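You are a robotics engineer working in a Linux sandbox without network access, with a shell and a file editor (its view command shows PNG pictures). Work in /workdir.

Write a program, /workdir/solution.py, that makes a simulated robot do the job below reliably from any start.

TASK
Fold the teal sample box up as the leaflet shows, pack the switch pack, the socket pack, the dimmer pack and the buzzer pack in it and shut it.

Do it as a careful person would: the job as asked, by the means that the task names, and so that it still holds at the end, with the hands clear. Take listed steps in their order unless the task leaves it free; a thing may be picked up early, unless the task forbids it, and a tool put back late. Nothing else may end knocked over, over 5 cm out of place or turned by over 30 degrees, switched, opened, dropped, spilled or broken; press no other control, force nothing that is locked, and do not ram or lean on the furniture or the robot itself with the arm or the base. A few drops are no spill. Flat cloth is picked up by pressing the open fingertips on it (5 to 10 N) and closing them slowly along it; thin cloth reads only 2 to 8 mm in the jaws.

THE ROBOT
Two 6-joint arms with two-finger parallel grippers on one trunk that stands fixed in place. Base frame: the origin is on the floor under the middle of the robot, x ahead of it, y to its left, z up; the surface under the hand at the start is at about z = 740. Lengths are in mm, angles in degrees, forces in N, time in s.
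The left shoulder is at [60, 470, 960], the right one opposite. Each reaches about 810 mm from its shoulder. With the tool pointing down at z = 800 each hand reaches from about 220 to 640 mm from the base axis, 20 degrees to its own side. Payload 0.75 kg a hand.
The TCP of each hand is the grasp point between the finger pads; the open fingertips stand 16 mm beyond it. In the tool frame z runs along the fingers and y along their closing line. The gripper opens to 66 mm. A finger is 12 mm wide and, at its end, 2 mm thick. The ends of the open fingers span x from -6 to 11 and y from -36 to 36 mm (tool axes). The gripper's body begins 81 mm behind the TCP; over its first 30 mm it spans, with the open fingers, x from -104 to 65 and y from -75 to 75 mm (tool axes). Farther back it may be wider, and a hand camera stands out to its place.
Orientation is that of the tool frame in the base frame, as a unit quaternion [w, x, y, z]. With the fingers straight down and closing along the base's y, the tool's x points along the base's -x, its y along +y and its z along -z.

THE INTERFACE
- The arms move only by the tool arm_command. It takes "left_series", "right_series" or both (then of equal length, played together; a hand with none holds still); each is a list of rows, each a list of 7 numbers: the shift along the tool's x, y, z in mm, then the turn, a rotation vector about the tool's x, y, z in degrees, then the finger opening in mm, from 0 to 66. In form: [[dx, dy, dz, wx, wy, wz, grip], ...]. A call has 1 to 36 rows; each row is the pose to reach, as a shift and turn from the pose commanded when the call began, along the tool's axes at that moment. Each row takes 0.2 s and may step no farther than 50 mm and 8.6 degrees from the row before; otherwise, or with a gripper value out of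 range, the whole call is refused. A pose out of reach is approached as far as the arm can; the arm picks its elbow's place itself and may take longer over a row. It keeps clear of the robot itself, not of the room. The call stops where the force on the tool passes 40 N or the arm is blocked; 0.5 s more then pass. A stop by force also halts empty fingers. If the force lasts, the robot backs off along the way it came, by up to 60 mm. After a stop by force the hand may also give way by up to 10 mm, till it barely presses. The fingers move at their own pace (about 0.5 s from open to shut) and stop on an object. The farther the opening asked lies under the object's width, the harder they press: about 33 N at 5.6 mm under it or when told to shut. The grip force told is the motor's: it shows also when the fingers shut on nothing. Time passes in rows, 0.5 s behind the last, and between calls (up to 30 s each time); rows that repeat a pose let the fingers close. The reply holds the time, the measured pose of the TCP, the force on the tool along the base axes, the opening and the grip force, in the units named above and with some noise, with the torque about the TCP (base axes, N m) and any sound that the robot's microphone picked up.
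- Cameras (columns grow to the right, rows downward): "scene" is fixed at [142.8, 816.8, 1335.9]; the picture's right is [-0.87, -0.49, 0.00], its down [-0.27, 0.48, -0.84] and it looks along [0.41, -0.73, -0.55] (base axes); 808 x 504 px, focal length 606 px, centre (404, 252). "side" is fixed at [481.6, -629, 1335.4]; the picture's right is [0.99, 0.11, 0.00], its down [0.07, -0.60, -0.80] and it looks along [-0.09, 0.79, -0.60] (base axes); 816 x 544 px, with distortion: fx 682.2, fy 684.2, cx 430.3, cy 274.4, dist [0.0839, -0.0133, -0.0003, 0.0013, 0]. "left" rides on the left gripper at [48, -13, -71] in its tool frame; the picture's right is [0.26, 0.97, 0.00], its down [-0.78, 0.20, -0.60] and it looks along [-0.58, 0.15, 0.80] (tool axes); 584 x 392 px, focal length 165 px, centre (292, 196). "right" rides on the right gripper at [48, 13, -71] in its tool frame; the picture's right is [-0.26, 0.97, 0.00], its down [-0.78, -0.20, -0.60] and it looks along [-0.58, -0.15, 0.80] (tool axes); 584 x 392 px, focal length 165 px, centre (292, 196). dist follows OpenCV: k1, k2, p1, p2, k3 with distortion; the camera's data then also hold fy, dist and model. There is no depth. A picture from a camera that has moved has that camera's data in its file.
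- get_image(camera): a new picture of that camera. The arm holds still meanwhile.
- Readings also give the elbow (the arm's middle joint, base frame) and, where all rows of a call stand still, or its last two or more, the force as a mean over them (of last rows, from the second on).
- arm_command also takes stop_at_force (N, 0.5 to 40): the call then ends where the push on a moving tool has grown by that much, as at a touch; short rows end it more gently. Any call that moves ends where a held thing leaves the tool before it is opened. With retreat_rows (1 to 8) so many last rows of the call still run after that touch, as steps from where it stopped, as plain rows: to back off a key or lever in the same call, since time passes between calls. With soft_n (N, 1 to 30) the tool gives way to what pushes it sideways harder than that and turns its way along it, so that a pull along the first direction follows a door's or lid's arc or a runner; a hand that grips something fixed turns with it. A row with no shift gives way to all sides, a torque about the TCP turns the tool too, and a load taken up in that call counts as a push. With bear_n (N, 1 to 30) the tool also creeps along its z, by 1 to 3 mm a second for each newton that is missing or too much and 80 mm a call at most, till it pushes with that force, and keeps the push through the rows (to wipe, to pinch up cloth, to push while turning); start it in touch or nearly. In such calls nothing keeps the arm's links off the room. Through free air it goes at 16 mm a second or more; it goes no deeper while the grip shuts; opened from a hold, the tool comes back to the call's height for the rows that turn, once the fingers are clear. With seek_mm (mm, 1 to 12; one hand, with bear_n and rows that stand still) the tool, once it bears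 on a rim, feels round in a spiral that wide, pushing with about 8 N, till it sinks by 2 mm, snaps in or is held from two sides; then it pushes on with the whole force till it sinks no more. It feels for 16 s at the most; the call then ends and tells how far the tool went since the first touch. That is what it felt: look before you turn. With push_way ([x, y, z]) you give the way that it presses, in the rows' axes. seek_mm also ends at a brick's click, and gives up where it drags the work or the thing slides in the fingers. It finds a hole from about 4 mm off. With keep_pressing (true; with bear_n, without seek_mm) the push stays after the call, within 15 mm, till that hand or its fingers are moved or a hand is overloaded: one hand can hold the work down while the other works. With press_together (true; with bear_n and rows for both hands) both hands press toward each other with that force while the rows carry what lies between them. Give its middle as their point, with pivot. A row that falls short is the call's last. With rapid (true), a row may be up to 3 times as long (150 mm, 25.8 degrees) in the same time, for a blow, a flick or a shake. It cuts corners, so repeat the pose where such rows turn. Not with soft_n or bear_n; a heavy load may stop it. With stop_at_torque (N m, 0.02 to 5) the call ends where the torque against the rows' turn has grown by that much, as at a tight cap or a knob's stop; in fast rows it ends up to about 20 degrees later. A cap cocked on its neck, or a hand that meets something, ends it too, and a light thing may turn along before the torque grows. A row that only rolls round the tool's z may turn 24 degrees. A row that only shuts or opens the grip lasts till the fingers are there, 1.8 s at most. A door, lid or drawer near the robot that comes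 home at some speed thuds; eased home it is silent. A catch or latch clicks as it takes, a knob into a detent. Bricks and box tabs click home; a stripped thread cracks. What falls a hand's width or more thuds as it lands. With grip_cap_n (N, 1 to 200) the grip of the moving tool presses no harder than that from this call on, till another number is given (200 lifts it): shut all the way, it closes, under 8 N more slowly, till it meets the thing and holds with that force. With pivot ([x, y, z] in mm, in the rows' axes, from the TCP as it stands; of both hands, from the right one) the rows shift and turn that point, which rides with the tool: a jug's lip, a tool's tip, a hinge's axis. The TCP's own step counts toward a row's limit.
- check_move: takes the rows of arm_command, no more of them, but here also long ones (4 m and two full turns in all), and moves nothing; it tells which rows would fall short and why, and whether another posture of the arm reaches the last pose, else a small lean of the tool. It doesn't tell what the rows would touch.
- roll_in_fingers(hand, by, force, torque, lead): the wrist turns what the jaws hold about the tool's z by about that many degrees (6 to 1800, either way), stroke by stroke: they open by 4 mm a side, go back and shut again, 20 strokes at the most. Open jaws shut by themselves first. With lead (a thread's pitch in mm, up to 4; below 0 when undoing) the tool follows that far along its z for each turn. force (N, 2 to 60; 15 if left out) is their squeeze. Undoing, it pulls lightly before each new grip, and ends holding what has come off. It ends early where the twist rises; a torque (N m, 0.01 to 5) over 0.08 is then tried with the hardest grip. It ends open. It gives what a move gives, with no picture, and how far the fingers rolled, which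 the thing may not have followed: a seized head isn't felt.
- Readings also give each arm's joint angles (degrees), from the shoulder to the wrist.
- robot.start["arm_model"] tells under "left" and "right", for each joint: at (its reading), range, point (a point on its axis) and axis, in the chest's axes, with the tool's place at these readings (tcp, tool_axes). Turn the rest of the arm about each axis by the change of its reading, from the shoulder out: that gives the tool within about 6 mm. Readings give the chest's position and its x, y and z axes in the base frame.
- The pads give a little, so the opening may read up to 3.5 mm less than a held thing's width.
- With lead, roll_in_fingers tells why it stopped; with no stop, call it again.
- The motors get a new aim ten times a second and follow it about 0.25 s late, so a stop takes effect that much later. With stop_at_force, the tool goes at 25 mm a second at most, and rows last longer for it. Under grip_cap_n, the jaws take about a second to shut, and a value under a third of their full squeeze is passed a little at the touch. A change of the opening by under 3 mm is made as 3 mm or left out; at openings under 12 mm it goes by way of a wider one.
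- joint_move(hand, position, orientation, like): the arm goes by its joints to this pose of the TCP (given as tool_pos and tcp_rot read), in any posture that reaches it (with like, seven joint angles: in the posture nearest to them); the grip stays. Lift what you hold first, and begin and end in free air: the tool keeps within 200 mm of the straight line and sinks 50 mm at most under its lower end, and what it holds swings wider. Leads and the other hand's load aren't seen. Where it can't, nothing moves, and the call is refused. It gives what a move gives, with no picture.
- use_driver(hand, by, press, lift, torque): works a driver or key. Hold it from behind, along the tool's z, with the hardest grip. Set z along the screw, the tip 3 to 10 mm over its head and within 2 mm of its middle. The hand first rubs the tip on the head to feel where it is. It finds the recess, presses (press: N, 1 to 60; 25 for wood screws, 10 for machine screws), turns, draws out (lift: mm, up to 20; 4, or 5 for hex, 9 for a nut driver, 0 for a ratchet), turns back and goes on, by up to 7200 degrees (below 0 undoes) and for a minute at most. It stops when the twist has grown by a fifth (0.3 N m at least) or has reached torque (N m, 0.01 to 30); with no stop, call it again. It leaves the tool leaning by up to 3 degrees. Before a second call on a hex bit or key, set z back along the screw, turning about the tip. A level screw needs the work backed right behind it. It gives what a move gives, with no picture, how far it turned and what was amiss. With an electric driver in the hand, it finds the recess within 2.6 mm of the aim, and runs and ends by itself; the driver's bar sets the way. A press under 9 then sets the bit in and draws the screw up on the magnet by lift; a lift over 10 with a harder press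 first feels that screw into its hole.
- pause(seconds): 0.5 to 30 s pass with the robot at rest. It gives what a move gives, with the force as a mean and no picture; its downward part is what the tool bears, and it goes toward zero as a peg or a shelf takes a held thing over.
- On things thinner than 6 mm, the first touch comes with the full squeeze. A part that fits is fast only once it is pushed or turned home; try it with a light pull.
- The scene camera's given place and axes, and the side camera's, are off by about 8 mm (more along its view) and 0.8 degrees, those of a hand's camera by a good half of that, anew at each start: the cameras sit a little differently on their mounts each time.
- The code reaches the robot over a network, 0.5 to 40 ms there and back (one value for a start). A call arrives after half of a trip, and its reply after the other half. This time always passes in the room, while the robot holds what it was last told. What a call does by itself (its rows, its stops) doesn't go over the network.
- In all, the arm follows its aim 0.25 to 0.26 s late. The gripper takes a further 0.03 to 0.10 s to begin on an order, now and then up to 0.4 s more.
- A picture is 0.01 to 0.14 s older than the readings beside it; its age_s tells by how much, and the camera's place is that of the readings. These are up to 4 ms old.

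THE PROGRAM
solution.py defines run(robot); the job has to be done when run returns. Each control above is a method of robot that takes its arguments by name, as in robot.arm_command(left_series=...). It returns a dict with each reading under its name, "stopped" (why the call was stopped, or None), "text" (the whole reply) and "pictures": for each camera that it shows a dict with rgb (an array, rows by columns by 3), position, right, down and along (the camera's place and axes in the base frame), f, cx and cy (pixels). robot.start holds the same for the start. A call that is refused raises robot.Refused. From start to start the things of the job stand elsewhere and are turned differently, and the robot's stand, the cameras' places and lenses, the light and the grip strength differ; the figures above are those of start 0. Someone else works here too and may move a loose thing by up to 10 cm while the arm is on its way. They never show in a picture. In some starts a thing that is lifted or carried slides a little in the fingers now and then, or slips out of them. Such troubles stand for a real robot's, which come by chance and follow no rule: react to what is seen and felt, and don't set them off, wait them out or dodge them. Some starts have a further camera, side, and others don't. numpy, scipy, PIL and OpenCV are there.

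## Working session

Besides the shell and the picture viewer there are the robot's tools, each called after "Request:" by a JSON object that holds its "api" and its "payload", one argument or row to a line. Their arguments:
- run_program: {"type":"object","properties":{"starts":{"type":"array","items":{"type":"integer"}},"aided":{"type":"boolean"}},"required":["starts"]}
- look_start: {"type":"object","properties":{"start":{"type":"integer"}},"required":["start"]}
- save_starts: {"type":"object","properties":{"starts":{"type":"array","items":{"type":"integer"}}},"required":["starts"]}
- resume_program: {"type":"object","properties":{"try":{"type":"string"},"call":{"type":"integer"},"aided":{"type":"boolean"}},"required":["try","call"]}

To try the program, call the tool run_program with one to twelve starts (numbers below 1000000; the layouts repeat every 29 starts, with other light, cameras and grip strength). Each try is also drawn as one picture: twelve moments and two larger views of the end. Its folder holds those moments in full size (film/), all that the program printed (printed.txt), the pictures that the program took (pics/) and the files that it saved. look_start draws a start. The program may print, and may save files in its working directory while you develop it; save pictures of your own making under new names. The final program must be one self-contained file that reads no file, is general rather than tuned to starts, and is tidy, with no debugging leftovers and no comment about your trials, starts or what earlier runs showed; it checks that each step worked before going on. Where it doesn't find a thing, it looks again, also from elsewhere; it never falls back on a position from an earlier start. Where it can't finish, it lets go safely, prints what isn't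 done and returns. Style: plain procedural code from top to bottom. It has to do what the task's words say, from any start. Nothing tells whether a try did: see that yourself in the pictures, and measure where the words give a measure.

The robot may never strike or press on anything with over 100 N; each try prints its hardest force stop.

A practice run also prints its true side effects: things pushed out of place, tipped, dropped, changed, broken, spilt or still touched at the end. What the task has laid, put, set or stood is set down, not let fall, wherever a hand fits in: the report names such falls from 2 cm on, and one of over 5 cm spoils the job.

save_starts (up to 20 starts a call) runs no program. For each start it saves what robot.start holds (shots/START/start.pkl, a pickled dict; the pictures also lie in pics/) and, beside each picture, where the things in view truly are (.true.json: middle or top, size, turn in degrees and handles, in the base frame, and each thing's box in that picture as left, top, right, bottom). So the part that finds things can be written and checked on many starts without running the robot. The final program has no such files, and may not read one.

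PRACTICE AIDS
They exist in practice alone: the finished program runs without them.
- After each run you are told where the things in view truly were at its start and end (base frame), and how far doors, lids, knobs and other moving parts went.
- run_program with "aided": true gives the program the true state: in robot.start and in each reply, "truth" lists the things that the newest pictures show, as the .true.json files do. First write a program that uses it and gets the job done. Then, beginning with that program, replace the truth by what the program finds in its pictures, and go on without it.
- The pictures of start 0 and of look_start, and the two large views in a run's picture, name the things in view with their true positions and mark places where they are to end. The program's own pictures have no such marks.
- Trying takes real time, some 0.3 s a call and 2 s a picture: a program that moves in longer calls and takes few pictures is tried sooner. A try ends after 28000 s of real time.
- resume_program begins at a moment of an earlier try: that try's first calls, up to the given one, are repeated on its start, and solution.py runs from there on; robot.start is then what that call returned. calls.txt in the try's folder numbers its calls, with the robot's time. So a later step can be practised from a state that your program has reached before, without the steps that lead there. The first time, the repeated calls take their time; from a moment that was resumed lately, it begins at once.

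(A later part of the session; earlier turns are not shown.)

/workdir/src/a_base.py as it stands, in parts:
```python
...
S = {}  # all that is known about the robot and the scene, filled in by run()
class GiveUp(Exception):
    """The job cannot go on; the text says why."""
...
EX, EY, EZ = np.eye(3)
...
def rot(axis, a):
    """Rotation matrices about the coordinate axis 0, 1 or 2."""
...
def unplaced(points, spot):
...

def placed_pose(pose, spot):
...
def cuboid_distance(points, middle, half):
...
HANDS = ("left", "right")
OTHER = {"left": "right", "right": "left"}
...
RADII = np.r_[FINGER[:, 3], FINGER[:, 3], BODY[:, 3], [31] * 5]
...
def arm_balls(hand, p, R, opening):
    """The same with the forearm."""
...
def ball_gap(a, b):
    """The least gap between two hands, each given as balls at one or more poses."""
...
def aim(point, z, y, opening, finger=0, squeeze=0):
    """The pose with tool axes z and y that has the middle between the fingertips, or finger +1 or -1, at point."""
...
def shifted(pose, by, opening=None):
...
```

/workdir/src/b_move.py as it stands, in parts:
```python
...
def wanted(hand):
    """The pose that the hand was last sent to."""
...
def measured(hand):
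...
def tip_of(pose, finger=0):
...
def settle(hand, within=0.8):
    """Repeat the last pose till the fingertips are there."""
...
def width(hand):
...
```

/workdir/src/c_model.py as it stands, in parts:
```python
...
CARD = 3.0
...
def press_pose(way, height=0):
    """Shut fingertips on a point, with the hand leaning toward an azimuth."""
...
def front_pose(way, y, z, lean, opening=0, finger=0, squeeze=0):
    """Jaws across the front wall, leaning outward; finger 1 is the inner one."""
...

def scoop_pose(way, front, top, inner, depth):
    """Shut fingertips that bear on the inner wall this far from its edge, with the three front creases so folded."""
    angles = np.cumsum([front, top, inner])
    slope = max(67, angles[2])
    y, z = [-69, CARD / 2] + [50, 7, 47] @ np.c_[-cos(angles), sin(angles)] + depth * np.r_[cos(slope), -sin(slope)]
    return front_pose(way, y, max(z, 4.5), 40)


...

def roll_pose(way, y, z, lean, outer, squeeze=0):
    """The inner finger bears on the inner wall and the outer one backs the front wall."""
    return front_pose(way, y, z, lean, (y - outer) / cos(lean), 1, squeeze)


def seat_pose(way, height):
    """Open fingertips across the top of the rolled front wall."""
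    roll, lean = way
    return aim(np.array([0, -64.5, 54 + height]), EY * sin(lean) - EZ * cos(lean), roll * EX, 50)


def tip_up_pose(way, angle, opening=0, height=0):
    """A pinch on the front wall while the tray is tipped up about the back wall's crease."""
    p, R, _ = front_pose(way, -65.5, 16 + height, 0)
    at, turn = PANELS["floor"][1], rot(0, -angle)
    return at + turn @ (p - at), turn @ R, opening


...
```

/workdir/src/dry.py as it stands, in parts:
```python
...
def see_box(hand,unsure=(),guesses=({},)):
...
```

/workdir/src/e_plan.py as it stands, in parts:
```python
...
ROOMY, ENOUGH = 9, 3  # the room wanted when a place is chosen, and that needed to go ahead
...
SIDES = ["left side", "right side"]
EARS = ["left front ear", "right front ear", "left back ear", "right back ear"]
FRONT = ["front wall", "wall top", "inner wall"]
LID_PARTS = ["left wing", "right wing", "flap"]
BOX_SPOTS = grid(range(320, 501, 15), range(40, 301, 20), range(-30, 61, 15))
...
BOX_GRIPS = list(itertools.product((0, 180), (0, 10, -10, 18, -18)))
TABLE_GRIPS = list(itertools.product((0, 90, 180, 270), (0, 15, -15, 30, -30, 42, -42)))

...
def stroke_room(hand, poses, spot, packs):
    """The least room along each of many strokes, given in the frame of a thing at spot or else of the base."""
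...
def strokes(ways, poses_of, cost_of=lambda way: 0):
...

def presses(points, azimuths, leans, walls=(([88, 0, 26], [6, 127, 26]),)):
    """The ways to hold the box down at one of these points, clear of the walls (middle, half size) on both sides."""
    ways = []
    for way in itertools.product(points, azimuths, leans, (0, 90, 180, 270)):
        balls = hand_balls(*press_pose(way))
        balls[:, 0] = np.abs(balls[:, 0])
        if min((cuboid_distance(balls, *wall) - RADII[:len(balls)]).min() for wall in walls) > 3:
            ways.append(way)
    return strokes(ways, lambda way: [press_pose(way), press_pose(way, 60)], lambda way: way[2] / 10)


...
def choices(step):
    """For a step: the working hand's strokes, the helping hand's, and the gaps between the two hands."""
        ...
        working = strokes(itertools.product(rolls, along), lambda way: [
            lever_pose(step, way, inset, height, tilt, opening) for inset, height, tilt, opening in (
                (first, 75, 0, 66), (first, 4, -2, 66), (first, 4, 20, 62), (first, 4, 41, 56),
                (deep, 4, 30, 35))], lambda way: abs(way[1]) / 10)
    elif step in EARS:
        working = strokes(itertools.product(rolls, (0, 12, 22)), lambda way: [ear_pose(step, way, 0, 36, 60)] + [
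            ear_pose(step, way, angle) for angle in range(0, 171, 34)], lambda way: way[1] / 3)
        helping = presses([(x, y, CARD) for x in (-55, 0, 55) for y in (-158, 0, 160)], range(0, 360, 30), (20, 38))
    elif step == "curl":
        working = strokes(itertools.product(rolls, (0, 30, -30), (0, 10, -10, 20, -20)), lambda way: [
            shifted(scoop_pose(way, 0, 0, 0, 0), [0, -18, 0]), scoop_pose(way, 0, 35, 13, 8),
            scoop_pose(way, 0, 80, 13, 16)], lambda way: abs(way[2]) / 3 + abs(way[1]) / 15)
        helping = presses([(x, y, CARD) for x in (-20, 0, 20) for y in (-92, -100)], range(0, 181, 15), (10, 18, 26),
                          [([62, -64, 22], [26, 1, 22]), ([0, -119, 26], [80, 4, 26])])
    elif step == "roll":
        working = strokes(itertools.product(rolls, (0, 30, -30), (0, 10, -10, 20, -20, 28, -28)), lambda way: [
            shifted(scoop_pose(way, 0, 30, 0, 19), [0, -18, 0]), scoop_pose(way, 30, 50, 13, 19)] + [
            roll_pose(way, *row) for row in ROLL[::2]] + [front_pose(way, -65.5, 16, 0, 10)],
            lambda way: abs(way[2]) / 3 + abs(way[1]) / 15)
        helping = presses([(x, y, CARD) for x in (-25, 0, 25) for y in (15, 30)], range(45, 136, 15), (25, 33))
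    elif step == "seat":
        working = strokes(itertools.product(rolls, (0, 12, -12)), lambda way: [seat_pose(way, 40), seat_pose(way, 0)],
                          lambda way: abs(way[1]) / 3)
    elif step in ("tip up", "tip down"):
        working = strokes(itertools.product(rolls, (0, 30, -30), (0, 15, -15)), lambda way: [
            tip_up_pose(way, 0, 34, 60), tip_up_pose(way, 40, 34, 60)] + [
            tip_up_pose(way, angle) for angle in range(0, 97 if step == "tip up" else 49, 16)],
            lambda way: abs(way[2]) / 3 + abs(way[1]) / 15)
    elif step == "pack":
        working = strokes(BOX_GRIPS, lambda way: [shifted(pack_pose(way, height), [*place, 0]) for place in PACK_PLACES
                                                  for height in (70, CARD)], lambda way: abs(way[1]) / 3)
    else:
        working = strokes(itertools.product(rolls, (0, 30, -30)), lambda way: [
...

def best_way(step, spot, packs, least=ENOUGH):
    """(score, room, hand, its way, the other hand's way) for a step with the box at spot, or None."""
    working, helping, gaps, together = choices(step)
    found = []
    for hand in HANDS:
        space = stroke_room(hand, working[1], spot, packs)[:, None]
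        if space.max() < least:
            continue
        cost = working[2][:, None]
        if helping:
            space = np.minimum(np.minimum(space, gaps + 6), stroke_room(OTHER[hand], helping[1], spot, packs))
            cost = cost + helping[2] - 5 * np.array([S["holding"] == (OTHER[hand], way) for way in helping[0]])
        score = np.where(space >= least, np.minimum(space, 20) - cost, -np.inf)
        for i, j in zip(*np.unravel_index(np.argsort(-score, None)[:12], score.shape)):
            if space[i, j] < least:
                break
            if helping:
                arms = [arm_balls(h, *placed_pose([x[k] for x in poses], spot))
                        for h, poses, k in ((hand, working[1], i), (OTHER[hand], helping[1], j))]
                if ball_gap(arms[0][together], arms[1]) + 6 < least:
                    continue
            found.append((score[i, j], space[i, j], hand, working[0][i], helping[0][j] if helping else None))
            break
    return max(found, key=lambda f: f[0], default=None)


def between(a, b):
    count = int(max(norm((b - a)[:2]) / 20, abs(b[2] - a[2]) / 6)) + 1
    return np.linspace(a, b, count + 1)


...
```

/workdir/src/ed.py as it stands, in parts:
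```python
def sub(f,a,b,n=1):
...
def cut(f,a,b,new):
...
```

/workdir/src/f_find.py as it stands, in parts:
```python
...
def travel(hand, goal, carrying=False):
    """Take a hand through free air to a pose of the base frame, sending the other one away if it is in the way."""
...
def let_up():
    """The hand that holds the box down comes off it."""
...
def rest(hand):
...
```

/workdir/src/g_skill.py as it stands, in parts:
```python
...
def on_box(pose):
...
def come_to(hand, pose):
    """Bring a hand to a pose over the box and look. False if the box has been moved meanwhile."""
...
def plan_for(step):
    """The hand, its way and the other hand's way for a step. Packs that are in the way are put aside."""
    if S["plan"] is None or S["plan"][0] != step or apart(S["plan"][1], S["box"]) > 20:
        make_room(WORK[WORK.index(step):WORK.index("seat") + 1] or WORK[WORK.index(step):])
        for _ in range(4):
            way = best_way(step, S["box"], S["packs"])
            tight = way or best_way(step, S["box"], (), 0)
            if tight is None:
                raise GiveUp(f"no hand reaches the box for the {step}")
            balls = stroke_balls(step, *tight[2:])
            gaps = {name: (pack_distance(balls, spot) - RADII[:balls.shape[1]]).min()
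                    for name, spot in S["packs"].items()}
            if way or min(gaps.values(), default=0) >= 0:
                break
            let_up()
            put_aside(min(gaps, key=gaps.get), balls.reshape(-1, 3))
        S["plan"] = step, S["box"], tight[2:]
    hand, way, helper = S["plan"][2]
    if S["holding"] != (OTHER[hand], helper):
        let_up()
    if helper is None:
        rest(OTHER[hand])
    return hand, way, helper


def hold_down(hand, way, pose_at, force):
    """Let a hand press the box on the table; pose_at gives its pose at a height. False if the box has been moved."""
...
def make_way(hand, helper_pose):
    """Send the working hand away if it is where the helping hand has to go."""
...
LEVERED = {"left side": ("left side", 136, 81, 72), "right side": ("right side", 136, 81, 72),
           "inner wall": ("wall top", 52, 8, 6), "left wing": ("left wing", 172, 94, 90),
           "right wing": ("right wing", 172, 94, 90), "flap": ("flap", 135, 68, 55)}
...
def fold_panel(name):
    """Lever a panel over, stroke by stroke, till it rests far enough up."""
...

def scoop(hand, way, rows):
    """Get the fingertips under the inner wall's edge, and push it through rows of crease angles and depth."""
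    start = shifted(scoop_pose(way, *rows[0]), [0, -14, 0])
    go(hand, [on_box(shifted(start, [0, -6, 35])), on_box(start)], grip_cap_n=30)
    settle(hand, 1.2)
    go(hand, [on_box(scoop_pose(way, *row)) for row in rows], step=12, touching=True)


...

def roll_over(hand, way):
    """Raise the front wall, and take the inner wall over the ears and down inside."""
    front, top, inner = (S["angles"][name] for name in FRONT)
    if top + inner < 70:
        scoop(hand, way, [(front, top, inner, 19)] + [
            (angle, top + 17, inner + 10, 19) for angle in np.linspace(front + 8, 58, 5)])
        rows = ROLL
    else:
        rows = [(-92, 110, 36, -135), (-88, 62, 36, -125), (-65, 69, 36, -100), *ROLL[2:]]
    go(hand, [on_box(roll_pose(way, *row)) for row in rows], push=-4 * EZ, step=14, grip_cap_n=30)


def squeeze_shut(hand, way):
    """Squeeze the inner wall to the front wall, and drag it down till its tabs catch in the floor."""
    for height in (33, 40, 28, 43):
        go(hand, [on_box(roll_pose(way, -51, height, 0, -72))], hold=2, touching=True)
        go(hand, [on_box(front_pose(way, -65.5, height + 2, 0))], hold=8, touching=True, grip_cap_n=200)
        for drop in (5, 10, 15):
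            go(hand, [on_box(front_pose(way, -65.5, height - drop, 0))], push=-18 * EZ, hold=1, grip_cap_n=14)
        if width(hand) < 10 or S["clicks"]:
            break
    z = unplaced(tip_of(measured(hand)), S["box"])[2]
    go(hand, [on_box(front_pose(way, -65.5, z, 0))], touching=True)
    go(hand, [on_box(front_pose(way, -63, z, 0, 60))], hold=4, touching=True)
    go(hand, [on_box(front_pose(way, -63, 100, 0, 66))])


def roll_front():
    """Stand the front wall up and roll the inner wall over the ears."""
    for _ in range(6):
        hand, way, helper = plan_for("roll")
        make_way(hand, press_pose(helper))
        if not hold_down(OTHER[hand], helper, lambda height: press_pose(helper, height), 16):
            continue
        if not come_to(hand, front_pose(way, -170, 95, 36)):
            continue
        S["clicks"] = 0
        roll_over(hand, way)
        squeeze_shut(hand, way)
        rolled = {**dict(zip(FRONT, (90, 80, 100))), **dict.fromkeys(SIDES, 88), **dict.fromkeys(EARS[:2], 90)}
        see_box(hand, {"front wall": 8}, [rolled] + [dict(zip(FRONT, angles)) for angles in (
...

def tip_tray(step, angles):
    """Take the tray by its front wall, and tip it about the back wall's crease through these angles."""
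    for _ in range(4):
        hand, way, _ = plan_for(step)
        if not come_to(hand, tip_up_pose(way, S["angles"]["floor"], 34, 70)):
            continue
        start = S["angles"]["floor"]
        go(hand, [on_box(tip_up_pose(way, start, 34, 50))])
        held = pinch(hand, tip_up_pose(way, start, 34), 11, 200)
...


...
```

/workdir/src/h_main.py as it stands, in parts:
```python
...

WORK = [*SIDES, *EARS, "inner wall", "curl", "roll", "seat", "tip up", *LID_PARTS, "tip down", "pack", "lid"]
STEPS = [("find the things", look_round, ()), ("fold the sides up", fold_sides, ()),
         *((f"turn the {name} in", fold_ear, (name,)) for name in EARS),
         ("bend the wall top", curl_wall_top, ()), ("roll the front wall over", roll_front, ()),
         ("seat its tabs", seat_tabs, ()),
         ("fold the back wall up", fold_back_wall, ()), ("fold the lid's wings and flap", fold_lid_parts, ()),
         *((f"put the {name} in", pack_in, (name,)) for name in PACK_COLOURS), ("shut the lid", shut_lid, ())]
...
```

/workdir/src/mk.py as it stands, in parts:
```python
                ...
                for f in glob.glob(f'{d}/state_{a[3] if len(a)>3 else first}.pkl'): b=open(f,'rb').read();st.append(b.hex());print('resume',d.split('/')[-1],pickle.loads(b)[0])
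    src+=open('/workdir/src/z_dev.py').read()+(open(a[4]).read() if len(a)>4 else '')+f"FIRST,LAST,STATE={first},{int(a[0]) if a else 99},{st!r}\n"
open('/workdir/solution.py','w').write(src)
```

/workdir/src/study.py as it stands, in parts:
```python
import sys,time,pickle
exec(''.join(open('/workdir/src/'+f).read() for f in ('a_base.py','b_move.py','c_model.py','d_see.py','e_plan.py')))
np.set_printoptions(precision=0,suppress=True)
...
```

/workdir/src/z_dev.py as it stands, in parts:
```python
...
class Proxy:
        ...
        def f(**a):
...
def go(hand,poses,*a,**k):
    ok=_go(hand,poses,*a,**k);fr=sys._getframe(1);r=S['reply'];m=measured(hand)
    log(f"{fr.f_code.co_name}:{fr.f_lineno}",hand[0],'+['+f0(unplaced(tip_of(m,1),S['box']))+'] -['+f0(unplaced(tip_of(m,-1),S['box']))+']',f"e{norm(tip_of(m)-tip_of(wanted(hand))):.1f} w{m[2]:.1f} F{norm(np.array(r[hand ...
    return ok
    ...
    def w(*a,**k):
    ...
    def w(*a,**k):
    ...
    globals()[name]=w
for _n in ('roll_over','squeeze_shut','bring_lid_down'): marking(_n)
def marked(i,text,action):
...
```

```bash
cd /workdir/src; cp -r ../src ../src_bak_052; cat ed.py; python3 - <<'E'
from ed import *
cut('c_model.py','def scoop_pose','def roll_pose','''# The shut fingertips' way (y, z) from before the inner wall's edge, under it and up.
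RAISE = [(-190, 4.5), (-173, 4.5), (-164, 34), (-151, 53), (-134, 69), (-106, 84), (-78, 89)]
# Rows of the inner fingertip's y and z, the hand's lean, and y of the outer fingertip: over the ears from the raised
# wall or from a half-rolled one, and then down inside. The front wall stays short of upright so that the ears can sink.
ROLL_OVER = [(-62, 87, 32, -98), (-50, 81, 33, -90), (-42, 74, 32, -84), (-38, 67, 30, -80)]
ROLL_AGAIN = [(-125, 100, 40, -170), (-100, 85, 40, -146), (-78, 79, 42, -124), (-60, 73, 42, -99), (-47, 66, 36, -82)]
ROLL_DOWN = [(-45, 63, 28, -78), (-44, 55, 25, -76), (-44, 47, 20, -75), (-45, 39, 13, -74), (-49, 32, 6, -73),
             (-54, 28, 0, -72)]


''')
cut('c_model.py','def seat_pose','def tip_up_pose','''def seat_pose(way, height, aside=0):
    """Shut fingertips across the top of the rolled front wall."""
    roll, x, sway, lean = way
    R = rot(1, sway) @ rot(0, -lean)
    return aim(np.array([x, aside - 63, 55.5 + height]), -R[:, 2], roll * R[:, 0], 0)


''')
cut('e_plan.py','    elif step == "curl":','    elif step in ("tip up"','''    elif step == "roll":
        working = strokes(STRADDLES, lambda way: [front_pose(way, *point, 26) for point in RAISE[::3]] + [
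            roll_pose(way, *row) for row in (ROLL_OVER + ROLL_DOWN)[1::2]] + [front_pose(way, -65.5, 20, 0, 10)],
            lambda way: abs(way[2]) / 3 + abs(way[1]) / 15)
        helping = presses([(x, y, CARD) for x in (-25, 0, 25) for y in (15, 30)], range(45, 136, 15), (25, 33))
    elif step == "seat":
        working = strokes(STRADDLES, lambda way: [front_pose(way, -65.5, 28, 0, 10)])
        helping = strokes([(roll, x * s, sway * s, lean) for roll, x, sway, lean, s in itertools.product(
            rolls, (25, 60), (0, 14, 28, 40), (0, 12, 24), (1, -1))], lambda way: [
            seat_pose(way, 0), seat_pose(way, 40)], lambda way: abs(way[2]) / 8 + way[3] / 4)
''')
sub('e_plan.py','TABLE_GRIPS = ','STRADDLES = list(itertools.product((1, -1), (0, 22, -22, 44, -44), (0, 10, -10, 20, -20)))\nTABLE_GRIPS = ')
cut('e_plan.py','def best_way','def between','''def best_way(step, spot, packs, least=ENOUGH, only=None):
    """(score, room, hand, its way, the other hand's way) for a step with the box at spot, or None."""
    working, helping, gaps, together = choices(step)
    found = []
    for hand in HANDS if only is None else only[:1]:
        space = stroke_room(hand, working[1], spot, packs)[:, None]
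        if only:
            space = np.where([[way == only[1]] for way in working[0]], space, -99)
        if space.max() < least:
            continue
        cost = working[2][:, None]
        if helping:
            space = np.minimum(np.minimum(space, gaps + 6), stroke_room(OTHER[hand], helping[1], spot, packs))
            cost = cost + helping[2] - 5 * np.array([S["holding"] == (OTHER[hand], way) for way in helping[0]])
        score = np.where(space >= least, np.minimum(space, 20) - cost, -np.inf)
        for _ in range(14):
            i, j = np.unravel_index(score.argmax(), score.shape)
            if score[i, j] == -np.inf:
                break
            arms = helping and [arm_balls(h, *placed_pose([x[k] for x in poses], spot))
                                for h, poses, k in ((hand, working[1], i), (OTHER[hand], helping[1], j))]
            if helping and ball_gap(arms[0][together], arms[1]) + 6 < least:
                score[i, j] = -np.inf
            elif step == "roll" and not best_way("seat", spot, packs, least, (hand, working[0][i])):
                score[i] = -np.inf
            else:
                found.append((score[i, j], space[i, j], hand, working[0][i], helping[0][j] if helping else None))
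                break
    return max(found, key=lambda f: f[0], default=None)


''')
cut('g_skill.py','def scoop','def tip_tray','''def roll_over(hand, way):
    """Raise the front wall, and take the inner wall over the ears and down inside."""
    flat = S["angles"]["front wall"] < 25
    if flat:
        go(hand, [on_box(front_pose(way, *point, 26)) for point in [(RAISE[0][0], 50), RAISE[0]]], grip_cap_n=30)
        settle(hand, 1.2)
        go(hand, [on_box(front_pose(way, *point, 26)) for point in RAISE[1:]], touching=True)
    go(hand, [on_box(roll_pose(way, *row)) for row in (ROLL_OVER if flat else ROLL_AGAIN)], push=-3 * EZ, step=14,
       grip_cap_n=30)
    lag = 0
    for _ in range(4):
        for rows in (ROLL_DOWN[:1], ROLL_DOWN[:1], ROLL_DOWN[1:3]):
            go(hand, [on_box(shifted(roll_pose(way, *row), -lag * EY)) for row in rows], push=-6 * EZ, step=6)
            miss = unplaced(tip_of(measured(hand), way[0]), S["box"])[1:] - rows[-1][:2]
            lag = np.clip(lag + miss[0], -8, 8)
        if miss[1] < 8:
            break
    go(hand, [on_box(shifted(roll_pose(way, *row), -lag / 2 * EY)) for row in ROLL_DOWN[3:]], push=-5 * EZ, step=6)


def squeeze_shut(hand, way):
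    """Squeeze the inner wall to the front wall till its tabs stand over their slots. Whether they do."""
    for height in (28, 38, 44):
        go(hand, [on_box(roll_pose(way, -53, z, 0, -72.5)) for z in (28, 28, height)], touching=True)
        go(hand, [on_box(front_pose(way, -65.5, height, 0))], hold=9, touching=True, grip_cap_n=200)
        if width(hand) < 9.8:
            break
    return 5 < width(hand) < 9.8


def seat_tabs(hand, way):
    """While one hand holds the rolled wall together, the other presses on its top till the tabs click home."""
    other, helper = OTHER[hand], best_way("seat", S["box"], (), -6, (hand, way))
    if helper is None:
        return
    let_up()
    go(hand, [wanted(hand)], push=-12 * EZ, grip_cap_n=15)
    S["holding"] = hand, way
    S["angles"].update(ROLLED, **{"wall top": 60, "inner wall": 120})
    travel(other, on_box(seat_pose(helper[4], 40)))
    see_box(other)
    for aside in (0, 3, -3, 6, 0):
        go(other, [on_box(seat_pose(helper[4], 7, aside))])
        settle(other, 1.2)
        for force in (10, 18, 25):
            if S["clicks"] < 2:
                go(other, [on_box(seat_pose(helper[4], 0, aside))], push=-force * EZ, hold=1)
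        go(other, [on_box(seat_pose(helper[4], 7, aside))])
        if S["clicks"]:
            break
    go(other, [on_box(seat_pose(helper[4], 45))])
    rest(other)
    S["holding"] = None


def roll_front():
    """Stand the front wall up, roll the inner wall over the ears and seat its tabs."""
    for _ in range(6):
        if S["angles"]["front wall"] < 25:
            fold_panel("inner wall")
        hand, way, helper = plan_for("roll")
        make_way(hand, press_pose(helper))
        if not hold_down(OTHER[hand], helper, lambda height: press_pose(helper, height), 16):
            continue
        if not come_to(hand, front_pose(way, -170, 105, 32)):
            continue
        S["clicks"] = 0
        roll_over(hand, way)
        if squeeze_shut(hand, way):
            seat_tabs(hand, way)
        p, R, _ = measured(hand)
        go(hand, [(p, R, 0)], touching=True)
        go(hand, [(p + height * EZ, R, 56) for height in (0, 0, 0, 0, 0, 40, 75)])
        if S["clicks"]:
            S["angles"].update(ROLLED)
        see_box(hand, guesses=[ROLLED] + [{**dict.fromkeys(SIDES, 81), **dict(zip(FRONT, angles))} for angles in (
            (52, 32, 70), (60, 20, 52), (50, 20, 25), (0, 10, 25)) if not S["clicks"]])
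        if S["clicks"] and S["angles"]["front wall"] > 85:
            return
    raise GiveUp("the front wall's tabs do not click home")


''')
sub('g_skill.py','''WORK[WORK.index(step):WORK.index("seat") + 1]''','''WORK[WORK.index(step):WORK.index("roll") + 1]''')
sub('g_skill.py','"inner wall": ("wall top", 52, 8, 6)','"inner wall": ("wall top", 52, 12, 8)')
sub('e_plan.py','LID_PARTS = ','ROLLED = {**dict(zip(FRONT, (90, 84, 96))), **dict.fromkeys(SIDES, 88), **dict.fromkeys(EARS[:2], 90)}\nLID_PARTS = ')
sub('h_main.py','"curl", "roll", "seat", ','"roll", ')
sub('h_main.py','''         ("bend the wall top", curl_wall_top, ()), ("roll the front wall over", roll_front, ()),
         ("seat its tabs", seat_tabs, ()),
         ("fold the back wall up", fold_back_wall, ()), ("fold''','''         ("roll the front wall over", roll_front, ()), ("fold the back wall up", fold_back_wall, ()),
         ("fold''')
sub('z_dev.py',"time_s|chest|stopped'","time_s|chest|stopped|.*joints allow'")
sub('z_dev.py',"('roll_over','squeeze_shut','bring_lid_down')","('roll_over','squeeze_shut','seat_tabs','bring_lid_down')")
E
cat mk.py; cat study.py; cat dry.py; sed -n 215,311p e_plan.py
```

```text
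def sub(f,a,b,n=1):
    s=open(f).read();assert a in s,(f,a);open(f,'w').write(s.replace(a,b) if n==0 else s.replace(a,b,n))
def cut(f,a,b,new):
    s=open(f).read();i=s.index(a);j=s.index(b,i) if b else len(s);open(f,'w').write(s[:i]+new+s[j:])
# mk.py final | mk.py LAST | mk.py LAST runs(comma) FIRST [state-name [exp.py]]
import sys,glob,pickle
a=sys.argv[1:];src=''.join(open(f).read().rstrip()+'\n\n\n' for f in sorted(glob.glob('/workdir/src/[a-h]_*.py'))).rstrip()+'\n'
if a[:1]!=['final']:
    st=[];first=0
    if len(a)>1:
        first=int(a[2])
        for r in a[1].split(','):
            for d in glob.glob('/workdir/runs/'+r+('' if 'start' in r else '*')):
                for f in glob.glob(f'{d}/state_{a[3] if len(a)>3 else first}.pkl'): b=open(f,'rb').read();st.append(b.hex());print('resume',d.split('/')[-1],pickle.loads(b)[0])
    src+=open('/workdir/src/z_dev.py').read()+(open(a[4]).read() if len(a)>4 else '')+f"FIRST,LAST,STATE={first},{int(a[0]) if a else 99},{st!r}\n"
open('/workdir/solution.py','w').write(src)
import sys,time,pickle
exec(''.join(open('/workdir/src/'+f).read() for f in ('a_base.py','b_move.py','c_model.py','d_see.py','e_plan.py')))
np.set_printoptions(precision=0,suppress=True)
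Ls=pickle.load(open('/workdir/tmp/layouts.pkl','rb'))
steps=SIDES+EARS+['inner wall','roll','seat','tip up']+LID_PARTS+['lid']
for s in map(int,sys.argv[1:] or range(29)):
    b,P,L,E=Ls[s];S.update(box=b,packs=dict(P),leaflet=L,edge=E,angles=dict(FLAT),rooms={},holding=None);t=time.time();out=[]
    todo=list(steps)
    if not best_way(todo[0],b,()): todo[:2]=todo[1::-1]
    while todo:
        st=todo[0];w=best_way(st,S['box'],())
        need=todo[:1] if st!='tip up' else todo[:4]
        if (roomy_steps(need,S['box'])[0]<len(need)) and any(S['angles'][n] for n in SIDES):
            r=better_spot(todo[:todo.index('seat')+1] if 'seat' in todo else todo)
            if r:
                S['box']=r[1][-1][-1];out.append(f"->{S['box']}L{len(r[1])}p{len(r[0])}")
                for n in r[0]: del S['packs'][n]
                w=best_way(st,S['box'],())
            else: out.append('nospot')
        if w and not best_way(st,S['box'],S['packs']): out.append('P')
        out.append(st.replace('left ','l').replace('right ','r')[:2]+(f'{w[2][0].upper()}{w[1]:.0f}' if w else '!!') if not w or w[1]<ROOMY or st in('roll','lid') else '.')
        todo.pop(0)
        if st in SIDES+EARS+LID_PARTS: S['angles'][st]=88
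        if st=='roll': S['angles'].update({'front wall':90,'wall top':90,'inner wall':90})
    print(s,b,*out,round(time.time()-t))
# kinematic dry run with perfect sight: dry.py layout...
import sys,os,pickle,time
os.chdir('/tmp');sys.path.insert(0,'/workdir/dev');from util import load
exec(open('/workdir/solution.py').read());Ls=pickle.load(open('/workdir/tmp/layouts.pkl','rb'))
class Rb:
    class Refused(Exception): pass
    def arm_command(s,**a):
        r={k:v for k,v in S['reply'].items()};r['stopped']=None;r['text']=''
        for h in HANDS:
            if h+'_series' in a:
                rows=np.array(a[h+'_series']);d=np.diff(np.vstack([np.zeros(7),rows]),axis=0);assert len(rows)<=36 and norm(d[:,:3]).max()<50 and norm(d[:,3:6]).max()<8.6
                p0,R0=forward(h,S[h]['command']);w=rows[-1];q=sys._getframe(2).f_locals['end']['wanted'];p,R=forward(h,q)
                fr=sys._getframe(4);names=[fr.f_code.co_name,fr.f_back.f_code.co_name]
                least={'carry':fr.f_locals.get('size',0),'pinch':2,'lever':w[6]+4}.get(names[0],0)
                if len(S[h]['cargo']): least=r[h+'_width']
                if names[0]=='seat_tabs': r['text']='heard: click, click'
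                r.update({h+'_tool_pos':p,h+'_tcp_rot':np.roll(Rotation.from_matrix(R).as_quat(),1),h+'_joint angles':np.insert(q,2,0),h+'_width':max(w[6],least)});r['time_s']+=.2*len(rows)+.5
        return r
def look(c): D['pics']=D.get('pics',0)+1;return dict(camera=c,at=np.zeros(3))
def see_box(hand,unsure=(),guesses=({},)):
    look(hand)
    for n in unsure: S['angles'][n]=min(S['angles'][n]+8,96)
    if len(guesses)==4: S['angles'].update(guesses[2])
    elif len(guesses)==1: S['angles'].update(guesses[0])
def find_pack(v,name,floor=0): return 0,S['packs'][name]
def calibrate(v):
    for hand,style in itertools.product(HANDS[::-1],LOOKOUTS):
        rest(OTHER[hand]);pose=lookout(hand,placed([0,30,0],S['box']),style)
        if pose: travel(hand,pose)
        else: print('nolook',end=' ')
def find_box(v,anywhere=False): return b
def survey(v,spot): S.update(packs=dict(P),leaflet=L,edge=E);along=unplaced([[*t[:2],TABLE] for t in [b,*P.values()]],E)[:,1];S["table's span"]=along.min()-45,along.max()+200
_c=carry
def carry(*a): print(f'[{a[0][:2]}{a[1][0]}]',end='');return _c(*a)
_s=slide_box
def slide_box(*a): print('SLIDE',a[1][-1][-1],end=' ');return _s(*a)
marked_steps=STEPS;import builtins
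def print(*a,**k):
    if not re.match(r'\d+:\d+/',str(a[0])): builtins.print(*a,**k)
for s in map(int,sys.argv[1:]):
    b,P,L,E=Ls[s];r=Rb();r.start=load(s)[0];S.clear();D.update(n=0,pics=0,t0=time.process_time());print(s,end=' ');run(r);print('  calls',D['n'],'pics',D['pics'],'time',round(S['reply']['time_s']))
    crowd = sum(np.clip((30 - gap) / 20, 0, 1) for gap in gaps.values())
    cost = 7 * crowd + norm((BOX_SPOTS - S["box"])[:, :2]) / 60 + np.abs(wrap(BOX_SPOTS[:, 2] - S["box"][2])) / 30
    ranked = []
    for spot, price in sorted(zip(BOX_SPOTS[space > 0], cost[space > 0]), key=lambda pair: pair[1]):
        if len(ranked) > 5 and 4 * len(steps) + 20 - price < ranked[5][0]:
            break
        count, score = roomy_steps(steps, spot)
        if count:
            ranked = sorted(ranked + [(4 * count + 8 * (count == len(steps)) + 0.6 * score - price, spot)],
                            key=lambda pair: -pair[0])
    for _, spot in ranked[:12]:
        route = route_to(spot)
        if route:
            return route
    return None


def stroke_balls(step, hand, way, helper):
    """Where the hands go in a step."""
    parts = zip((hand, OTHER[hand]), choices(step)[:2], (way, helper))
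    return np.concatenate([hand_balls(*placed_pose([x[options[0].index(chosen)] for x in options[1]], S["box"]))
                           for _, options, chosen in parts if chosen])


def card_now():
    return placed(card_points(S["angles"]), S["box"])


def grip_scores(hand, grips, spots, name, by_card=False):
    """For each spot of a pack and each grip: how good it is for this hand; below zero where it has no room."""
    p, R, opening = stacked(pack_pose(grip) for grip in grips)
    p, R = placed_at_each(p, spots), rot(2, spots[:, 2])[:, None] @ R
    opening, others = np.broadcast_to(opening, p.shape[:2]), [other for other in S["packs"] if other != name]
    space = np.minimum(*(room(hand, p + height * EZ, R, opening, others)[0] for height in (0, 70)))
    if by_card:
        balls = hand_balls(p, R, opening)
        gaps = gaps_between(balls.reshape(-1, 3), card_now()).min(1).reshape(balls.shape[:-1])
        space = np.minimum(space, (gaps - RADII[:gaps.shape[-1]]).min(-1) + ENOUGH)
    return np.where(space >= 0, 10 + np.minimum(space, 15) - np.abs(np.array(grips)[:, 1]) / 5, -99)


def best_carry(name, goals, grips, price=0):
    """The best (hand, grip, goal) to take a pack to one of these spots, or None."""
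    found = []
    for hand in HANDS:
        here = grip_scores(hand, grips, S["packs"][name][None], name, by_card=True)[0]
        usable = [grip for grip, score in zip(grips, here) if score > 0]
        if usable and len(goals):
            there = grip_scores(hand, usable, goals, name)
            rolls = [inverse(hand, placed_at_each(p, spots), rot(2, spots[:, 2])[:, None] @ R)[0][..., 5]
                     for p, R, _ in [stacked(map(pack_pose, usable))] for spots in (goals, S["packs"][name][None])]
            score = here[here > 0] + there - np.abs(rolls[0] - rolls[1]) / 40 - np.reshape(price, (-1, 1))
            i, j = np.unravel_index(np.where(there > 0, score, -np.inf).argmax(), score.shape)
            if there[i, j] > 0:
                found.append((score[i, j], hand, usable[j], goals[i]))
    return max(found, key=lambda f: f[0])[1:] if found else None


def free_spots(name, avoided=np.zeros((0, 3))):
    """The spots on the table where a pack can be put down, clear of all things and of these points."""
    middles = PACK_SPOTS[::12] * [1, 1, 0] + (TABLE + 15) * EZ
    across, along, _ = unplaced(middles, S["edge"]).T
    free = (across > 45) & (along > S["table's span"][0]) & (along < S["table's span"][1])
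    free &= (gaps_between(middles, np.r_[card_now(), avoided]).min(1) > 62) & (leaflet_distance(middles) > 70)
    for other, spot in S["packs"].items():
        free &= (other == name) | (norm(middles[:, :2] - spot[:2]) > 88)
    return PACK_SPOTS[np.repeat(free, 12)]


def path_room(hand, q, opening):
    """The least gap to all things and to the other arm at each of these postures."""
    p, R = forward(hand, q)
    opening, cargo = np.full(len(q), opening), S[hand]["cargo"]
    balls = np.concatenate([arm_balls(hand, p, R, opening), p[:, None] + cargo @ np.swapaxes(R, 1, 2)], 1)
    points, other = balls.reshape(-1, 3), arm_balls(OTHER[hand], *wanted(OTHER[hand]))
    gap = np.min([gaps_between(points, card_now()).min(1) - 3, (gaps_between(points, other) - RADII).min(1) + 4,
                  points[:, 2] - TABLE, *(pack_distance(points, spot) for spot in S["packs"].values())], 0)
    gap = gap.reshape(balls.shape[:2]) - np.r_[RADII, np.full(len(cargo), 3)]
    return np.minimum(gap.min(1), room(hand, p, R, opening, ())[0])


def free_path(hand, goal):
    """The poses of a way by the joints to the goal, and by how much it keeps clear; it may be tight at its ends."""
    start, found = wanted(hand), []
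    for rise, vias in itertools.product((0, 35, 75, 130), ([], [REST[hand]])):
        stops = [start, shifted(start, rise * EZ), *vias, shifted(goal, rise * EZ), goal]
        q = inverse(hand, *stacked(stops)[:2])[0].clip(JOINT_LOW, JOINT_HIGH)
        counts = np.ceil((np.abs(np.diff(q, axis=0)) / [4, 4, 4, 7, 7, 7]).max(1)).astype(int)
        q = np.concatenate([q[:1]] + [np.linspace(a, b, n + 1)[1:] for a, b, n in zip(q, q[1:], counts)])
        fine = np.concatenate([np.linspace(q[:-1], q[1:], 4)[:3].swapaxes(0, 1).reshape(-1, 6), q[-1:]])
        space, p = path_room(hand, fine, max(start[2], goal[2])), forward(hand, fine)[0]
        needed = np.minimum(10, np.minimum(*(space[k] - 2 + 0.1 * norm(p - p[k]) for k in (0, -1))))
        margin = min((space - needed).min(), 0)
        found.append((margin - len(q) / 50, margin, [(*forward(hand, x), goal[2]) for x in q[1:]] or [goal]))
        if margin == 0 and not vias:
            break
    return max(found, key=lambda f: f[0])[:0:-1]
```

```bash
cd /workdir/src; python3 - <<'E'
from ed import *
cut('e_plan.py','def presses','    ways = []\n','''def presses(points, azimuths, leans):
    """The ways to hold the box down at one of these points, clear of its sides."""
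''')
sub('e_plan.py','''if min((cuboid_distance(balls, *wall) - RADII[:len(balls)]).min() for wall in walls) > 3:''','''if (cuboid_distance(balls, [88, 0, 26], [6, 127, 26]) - RADII[:len(balls)]).min() > 3:''')
sub('study.py',"'roll','seat',","'roll',")
sub('study.py',"todo[:todo.index('seat')+1] if 'seat' in todo","todo[:todo.index('roll')+1] if 'roll' in todo")
sub('study.py',"        todo.pop(0)","        if st=='roll' and w: out.append(f'{w[3]}{best_way(\"seat\",S[\"box\"],(),3,w[2:4])[4]}'.replace(' ',''))\n        todo.pop(0)")
E
(timeout 560 python3 study.py 0 1 2 3 4 5 6 7 8 9 10 11 12 13 14 > /tmp/s1.txt &  timeout 560 python3 study.py 15 16 17 18 19 20 21 22 23 24 25 26 27 28 > /tmp/s2.txt; wait); cat /tmp/s1.txt /tmp/s2.txt | sed 's/\. /./g;s/  */ /g' | cut -c1-190
```

```text
0 [437.186.-22.] .......->[380. 60.-15.]L1p1 roR21 (1,22,0)(-1,-60,-28,0) ....liL28 6
1 [368.171.-19.] lsL5 ......->[350.140. 15.]L1p0 roR21 (1,-44,-10)(-1,60,40,24) ->[395.140. 0.]L1p0 ....liL40 5
2 [394.111. 22.] ......->[335.140. 15.]L1p0 .roR21 (1,-44,-10)(-1,60,40,24) ->[395.140. 0.]L1p0 ....liL40 4
3 [336.114. 71.] ....->[395.100. 60.]L1p0 ..->[320. 40. 15.]L1p1 .roR22 (1,44,0)(1,-60,-14,24) ->[335. 40. 15.]L1p0 .->[485. 40. 45.]L1p0 ...nospot li!! 3
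4 [367. 97.-29.] ..->[380. 80.-30.]L1p0 .....roR21 (1,22,10)(-1,-60,-14,24) ->[365. 40.-15.]L1p0 ....liL28 7
5 [436.237. -8.] .......->[335.140. 15.]L1p0 roR21 (1,-44,-10)(-1,60,40,24) ->[395.140. 0.]L1p0 ....liL40 4
6 [391.158. -6.] lsL4 ......->[350.140. 15.]L1p0 roR21 (1,-44,-10)(-1,60,40,24) ->[395.140. 0.]L1p0 ....liL40 3
7 [381.102. 11.] lsL5 ..->[365. 80.-30.]L2p0 ....roR22 (1,44,10)(-1,-60,-14,0) ->[365. 40.-15.]L1p0 ....liL28 9
8 [431.108.-23.] .->[365.140. 0.]L1p0 ......roR10 (1,-44,-10)(1,60,40,24) ->[395.140. 0.]L1p0 ....liL40 9
9 [ 494. 318.-182.] ..->[ 365. 160.-345.]L1p0 .....roR18 (1,-44,-20)(-1,60,40,12) ->[ 395. 140.-360.]L1p0 ....liL40 10
10 [442.204. 2.] .......->[350.140. 15.]L1p0 P roR21 (1,-44,-10)(-1,60,40,24) ->[395.140. 0.]L1p0 ....liL40 4
11 [396.187.-44.] ...->[350.140. 0.]L1p0 ....roR15 (1,-44,-10)(1,60,40,24) ->[395.140. 0.]L1p0 ....liL40 9
12 [342.135. 2.] .->[380. 80.-30.]L1p1 ......roR21 (1,22,10)(-1,-60,-14,24) ->[365. 40.-15.]L1p0 ....liL28 7
13 [321.156. 18.] .->[365.200. 45.]L1p0 .->[335.160. 15.]L1p0 ..->[380.200. 45.]L1p0 lbL9 .->[335.140. 15.]L1p0 .roR21 (1,-44,-10)(-1,60,40,24) ->[365.100. 15.]L1p0 .->[485. 40. 45.]L1p2 ...
14 [475.219. 1.] ..->[380.160. 15.]L1p0 .....roR14 (1,-44,-20)(-1,60,28,12) ->[395.140. -0.]L1p0 ....liL40 8
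15 [428. 32. 33.] ...->[365.160. 15.]L1p0 ....roR18 (1,-44,-20)(-1,60,40,12) ->[395.140. 0.]L1p0 ....liL40 14
16 [423.178. 14.] ......->[335.140. 15.]L1p0 .roR21 (1,-44,-10)(-1,60,40,24) ->[395.140. 0.]L1p0 ....liL40 4
17 [448.244. -8.] .......->[395. 80.-30.]L1p1 roR17 (1,0,10)(-1,-60,-40,24) ->[395. 80. -0.]L1p0 ....liL55 4
18 [389.192. 12.] .......->[365.160. 45.]L2p0 P roR21 (1,-44,-20)(1,60,40,0) ->[395.140. 0.]L1p0 ....liL40 4
19 [374.140. 16.] lsL6 .....->[335.140. 15.]L1p0 .roR21 (1,-44,-10)(-1,60,40,24) ->[395.140. 0.]L1p0 ....liL40 4
20 [501.175. 15.] ..->[380.160. 15.]L1p0 .....P roR14 (1,-44,-20)(-1,60,28,12) ->[395.140. 0.]L1p0 ....liL40 8
21 [407.179. -7.] .......->[350.140. 15.]L1p0 P roR21 (1,-44,-10)(-1,60,40,24) ->[395.140. 0.]L1p0 ....liL40 3
22 [428. 41. 14.] .->[365.160. 15.]L1p0 ......roR18 (1,-44,-20)(-1,60,40,12) ->[395.140. -0.]L1p0 ....liL40 11
23 [444.230.-27.] .......->[395. 60.-15.]L1p1 roR21 (1,22,0)(-1,-60,-28,0) ....liL30 2
24 [463.141.-16.] .->[365.140. 0.]L1p0 ......roR10 (1,-44,-10)(1,60,40,24) ->[395.140. 0.]L1p0 ....liL40 7
25 [345.157. 48.] ..->[380.100. 30.]L1p0 ....->[320. 40. 15.]L1p0 .roR22 (1,44,0)(1,-60,-14,24) ->[335. 40. 15.]L1p0 .->[500. 40. 45.]L1p1 ...nospot li!! 4
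26 [510.190. -4.] .->[380.160. 15.]L1p1 ......roR14 (1,-44,-20)(-1,60,28,12) ->[395.140. -0.]L1p0 ....liL40 8
27 [370.164. 18.] lsL5 ......roR16 (1,-44,-20)(1,60,40,12) ->[395.140. 0.]L1p0 ....liL40 1
28 [268.348. 33.] .->[365.300. 45.]L1p1 .->[365.140. 15.]L1p2 ....->[335.140. 15.]L1p0 .roR21 (1,-44,-10)(-1,60,40,24) ->[395. 40. 0.]L1p0 ....liL9 5
```

```bash
cd /workdir/src; python3 mk.py 6 050 6
```

```text
resume 050_start6 266
resume 050_start22 303
resume 050_start1 308
resume 050_start16 281
```

Request:
{"api": "resume_program", "payload": {
  "try": "050_start16",
  "call": 281,
  "aided": true
}}

```text
start 16: the program ran to its end; ended at 890 s after 232 calls; force stops 2, the hardest at 40 N; side effects: none; picture: runs/053_start16/film.png
truly, at the start (base frame, mm): teal sample box middle [423.0, 178.0, 741.0], turned 14.0 degrees; switch pack middle [312.0, -122.0, 755.0], turned -141.0 degrees; teal sample box inside top [422.0, 179.0, 743.0], turned 14.0 degrees; socket pack middle [529.0, -322.0, 755.0], turned -31.0 degrees; dimmer pack middle [405.0, -119.0, 755.0], turned 99.0 degrees; buzzer pack middle [434.0, -339.0, 755.0], turned 89.0 degrees; teal sample box left front ear middle [340.0, 59.0, 741.0], turned to -0.0 degrees (shut 90.0, open 0.0); teal sample box left side middle [317.0, 151.0, 741.0], turned to -0.0 degrees (shut 90.0, open 0.0); teal sample box front wall middle [446.0, 86.0, 741.0], turned to -0.0 degrees (shut 90.0, open 0.0); teal sample box left back ear middle [294.0, 242.0, 741.0], turned to 0.0 degrees (shut 90.0, open 0.0); teal sample box wall top middle [453.0, 59.0, 741.0], turned to -0.0 degrees (shut 90.0, open 0.0); teal sample box inner wall middle [460.0, 32.0, 741.0], turned to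 -0.0 degrees (shut 90.0, open 0.0); teal sample box back wall middle [399.0, 269.0, 741.0], turned to -0.0 degrees (shut 90.0, open 0.0); teal sample box left lid wing middle [282.0, 334.0, 741.0], turned to 0.0 degrees (shut 90.0, open 0.0); teal sample box right front ear middle [552.0, 113.0, 741.0], turned to -0.0 degrees (shut 90.0, open 0.0); teal sample box right side middle [528.0, 205.0, 741.0], turned to -0.0 degrees (shut 90.0, open 0.0)
truly, at the end (base frame, mm): teal sample box middle [335.0, 139.0, 742.0], turned 16.0 degrees; switch pack middle [312.0, -122.0, 755.0], turned -141.0 degrees; teal sample box inside top [334.0, 140.0, 743.0], turned 16.0 degrees; socket pack middle [529.0, -322.0, 755.0], turned -31.0 degrees; dimmer pack middle [405.0, -119.0, 755.0], turned 99.0 degrees; buzzer pack middle [434.0, -339.0, 755.0], turned 89.0 degrees; teal sample box lid middle [283.0, 314.0, 742.0], turned to 0.1 degrees (shut 90.0, open 0.0); teal sample box lid flap middle [259.0, 395.0, 742.0], turned to 0.2 degrees (shut 90.0, open 0.0); teal sample box right back ear middle [369.0, 227.0, 767.0], turned to 70.9 degrees (shut 90.0, open 0.0); teal sample box right lid wing middle [377.0, 345.0, 742.0], turned to 0.1 degrees (shut 90.0, open 0.0); teal sample box back wall middle [308.0, 229.0, 742.0], turned to -0.1 degrees (shut 90.0, open 0.0); teal sample box left back ear middle [262.0, 187.0, 767.0], turned to 87.7 degrees (shut 90.0, open 0.0); teal sample box left lid wing middle [188.0, 290.0, 742.0], turned to 0.0 degrees (shut 90.0, open 0.0); teal sample box right side middle [416.0, 162.0, 767.0], turned to 88.7 degrees (shut 90.0, open 0.0); teal sample box left side middle [254.0, 115.0, 767.0], turned to 88.7 degrees (shut 90.0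, open 0.0); teal sample box wall top middle [353.0, 75.0, 792.0], turned to 79.3 degrees (shut 90.0, open 0.0)
truly, parts that move: teal sample box left front ear turns from 90 (shut) to 0 (open) degrees: -0 at the start, -9.6 to 149.2 on the way, 89.6 at the end; teal sample box left side turns from 90 (shut) to 0 (open) degrees: -0 at the start, -0 to 139.5 on the way, 88.7 at the end; teal sample box front wall turns from 90 (shut) to 0 (open) degrees: -0 at the start, -11.4 to 93.7 on the way, 89.5 at the end; teal sample box left back ear turns from 90 (shut) to 0 (open) degrees: 0 at the start, -9.6 to 158.2 on the way, 87.7 at the end; teal sample box wall top turns from 90 (shut) to 0 (open) degrees: -0 at the start, -0.3 to 98.3 on the way, 79.3 at the end; teal sample box inner wall turns from 90 (shut) to 0 (open) degrees: -0 at the start, -0 to 115.6 on the way, 99.7 at the end; teal sample box back wall turns from 90 (shut) to 0 (open) degrees: -0 at the start, -1.2 to 2.8 on the way, -0.1 at the end; teal sample box left lid wing turns from 90 (shut) to 0 (open) degrees: 0 at the start, 0 to 0 on the way, 0 at the end
6:512/886s cpu 32 LS=89 RS=89 LB=88 RB=71 WT=79 BW=-0 LID=0 LW=0 RW=0 FL=0
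```

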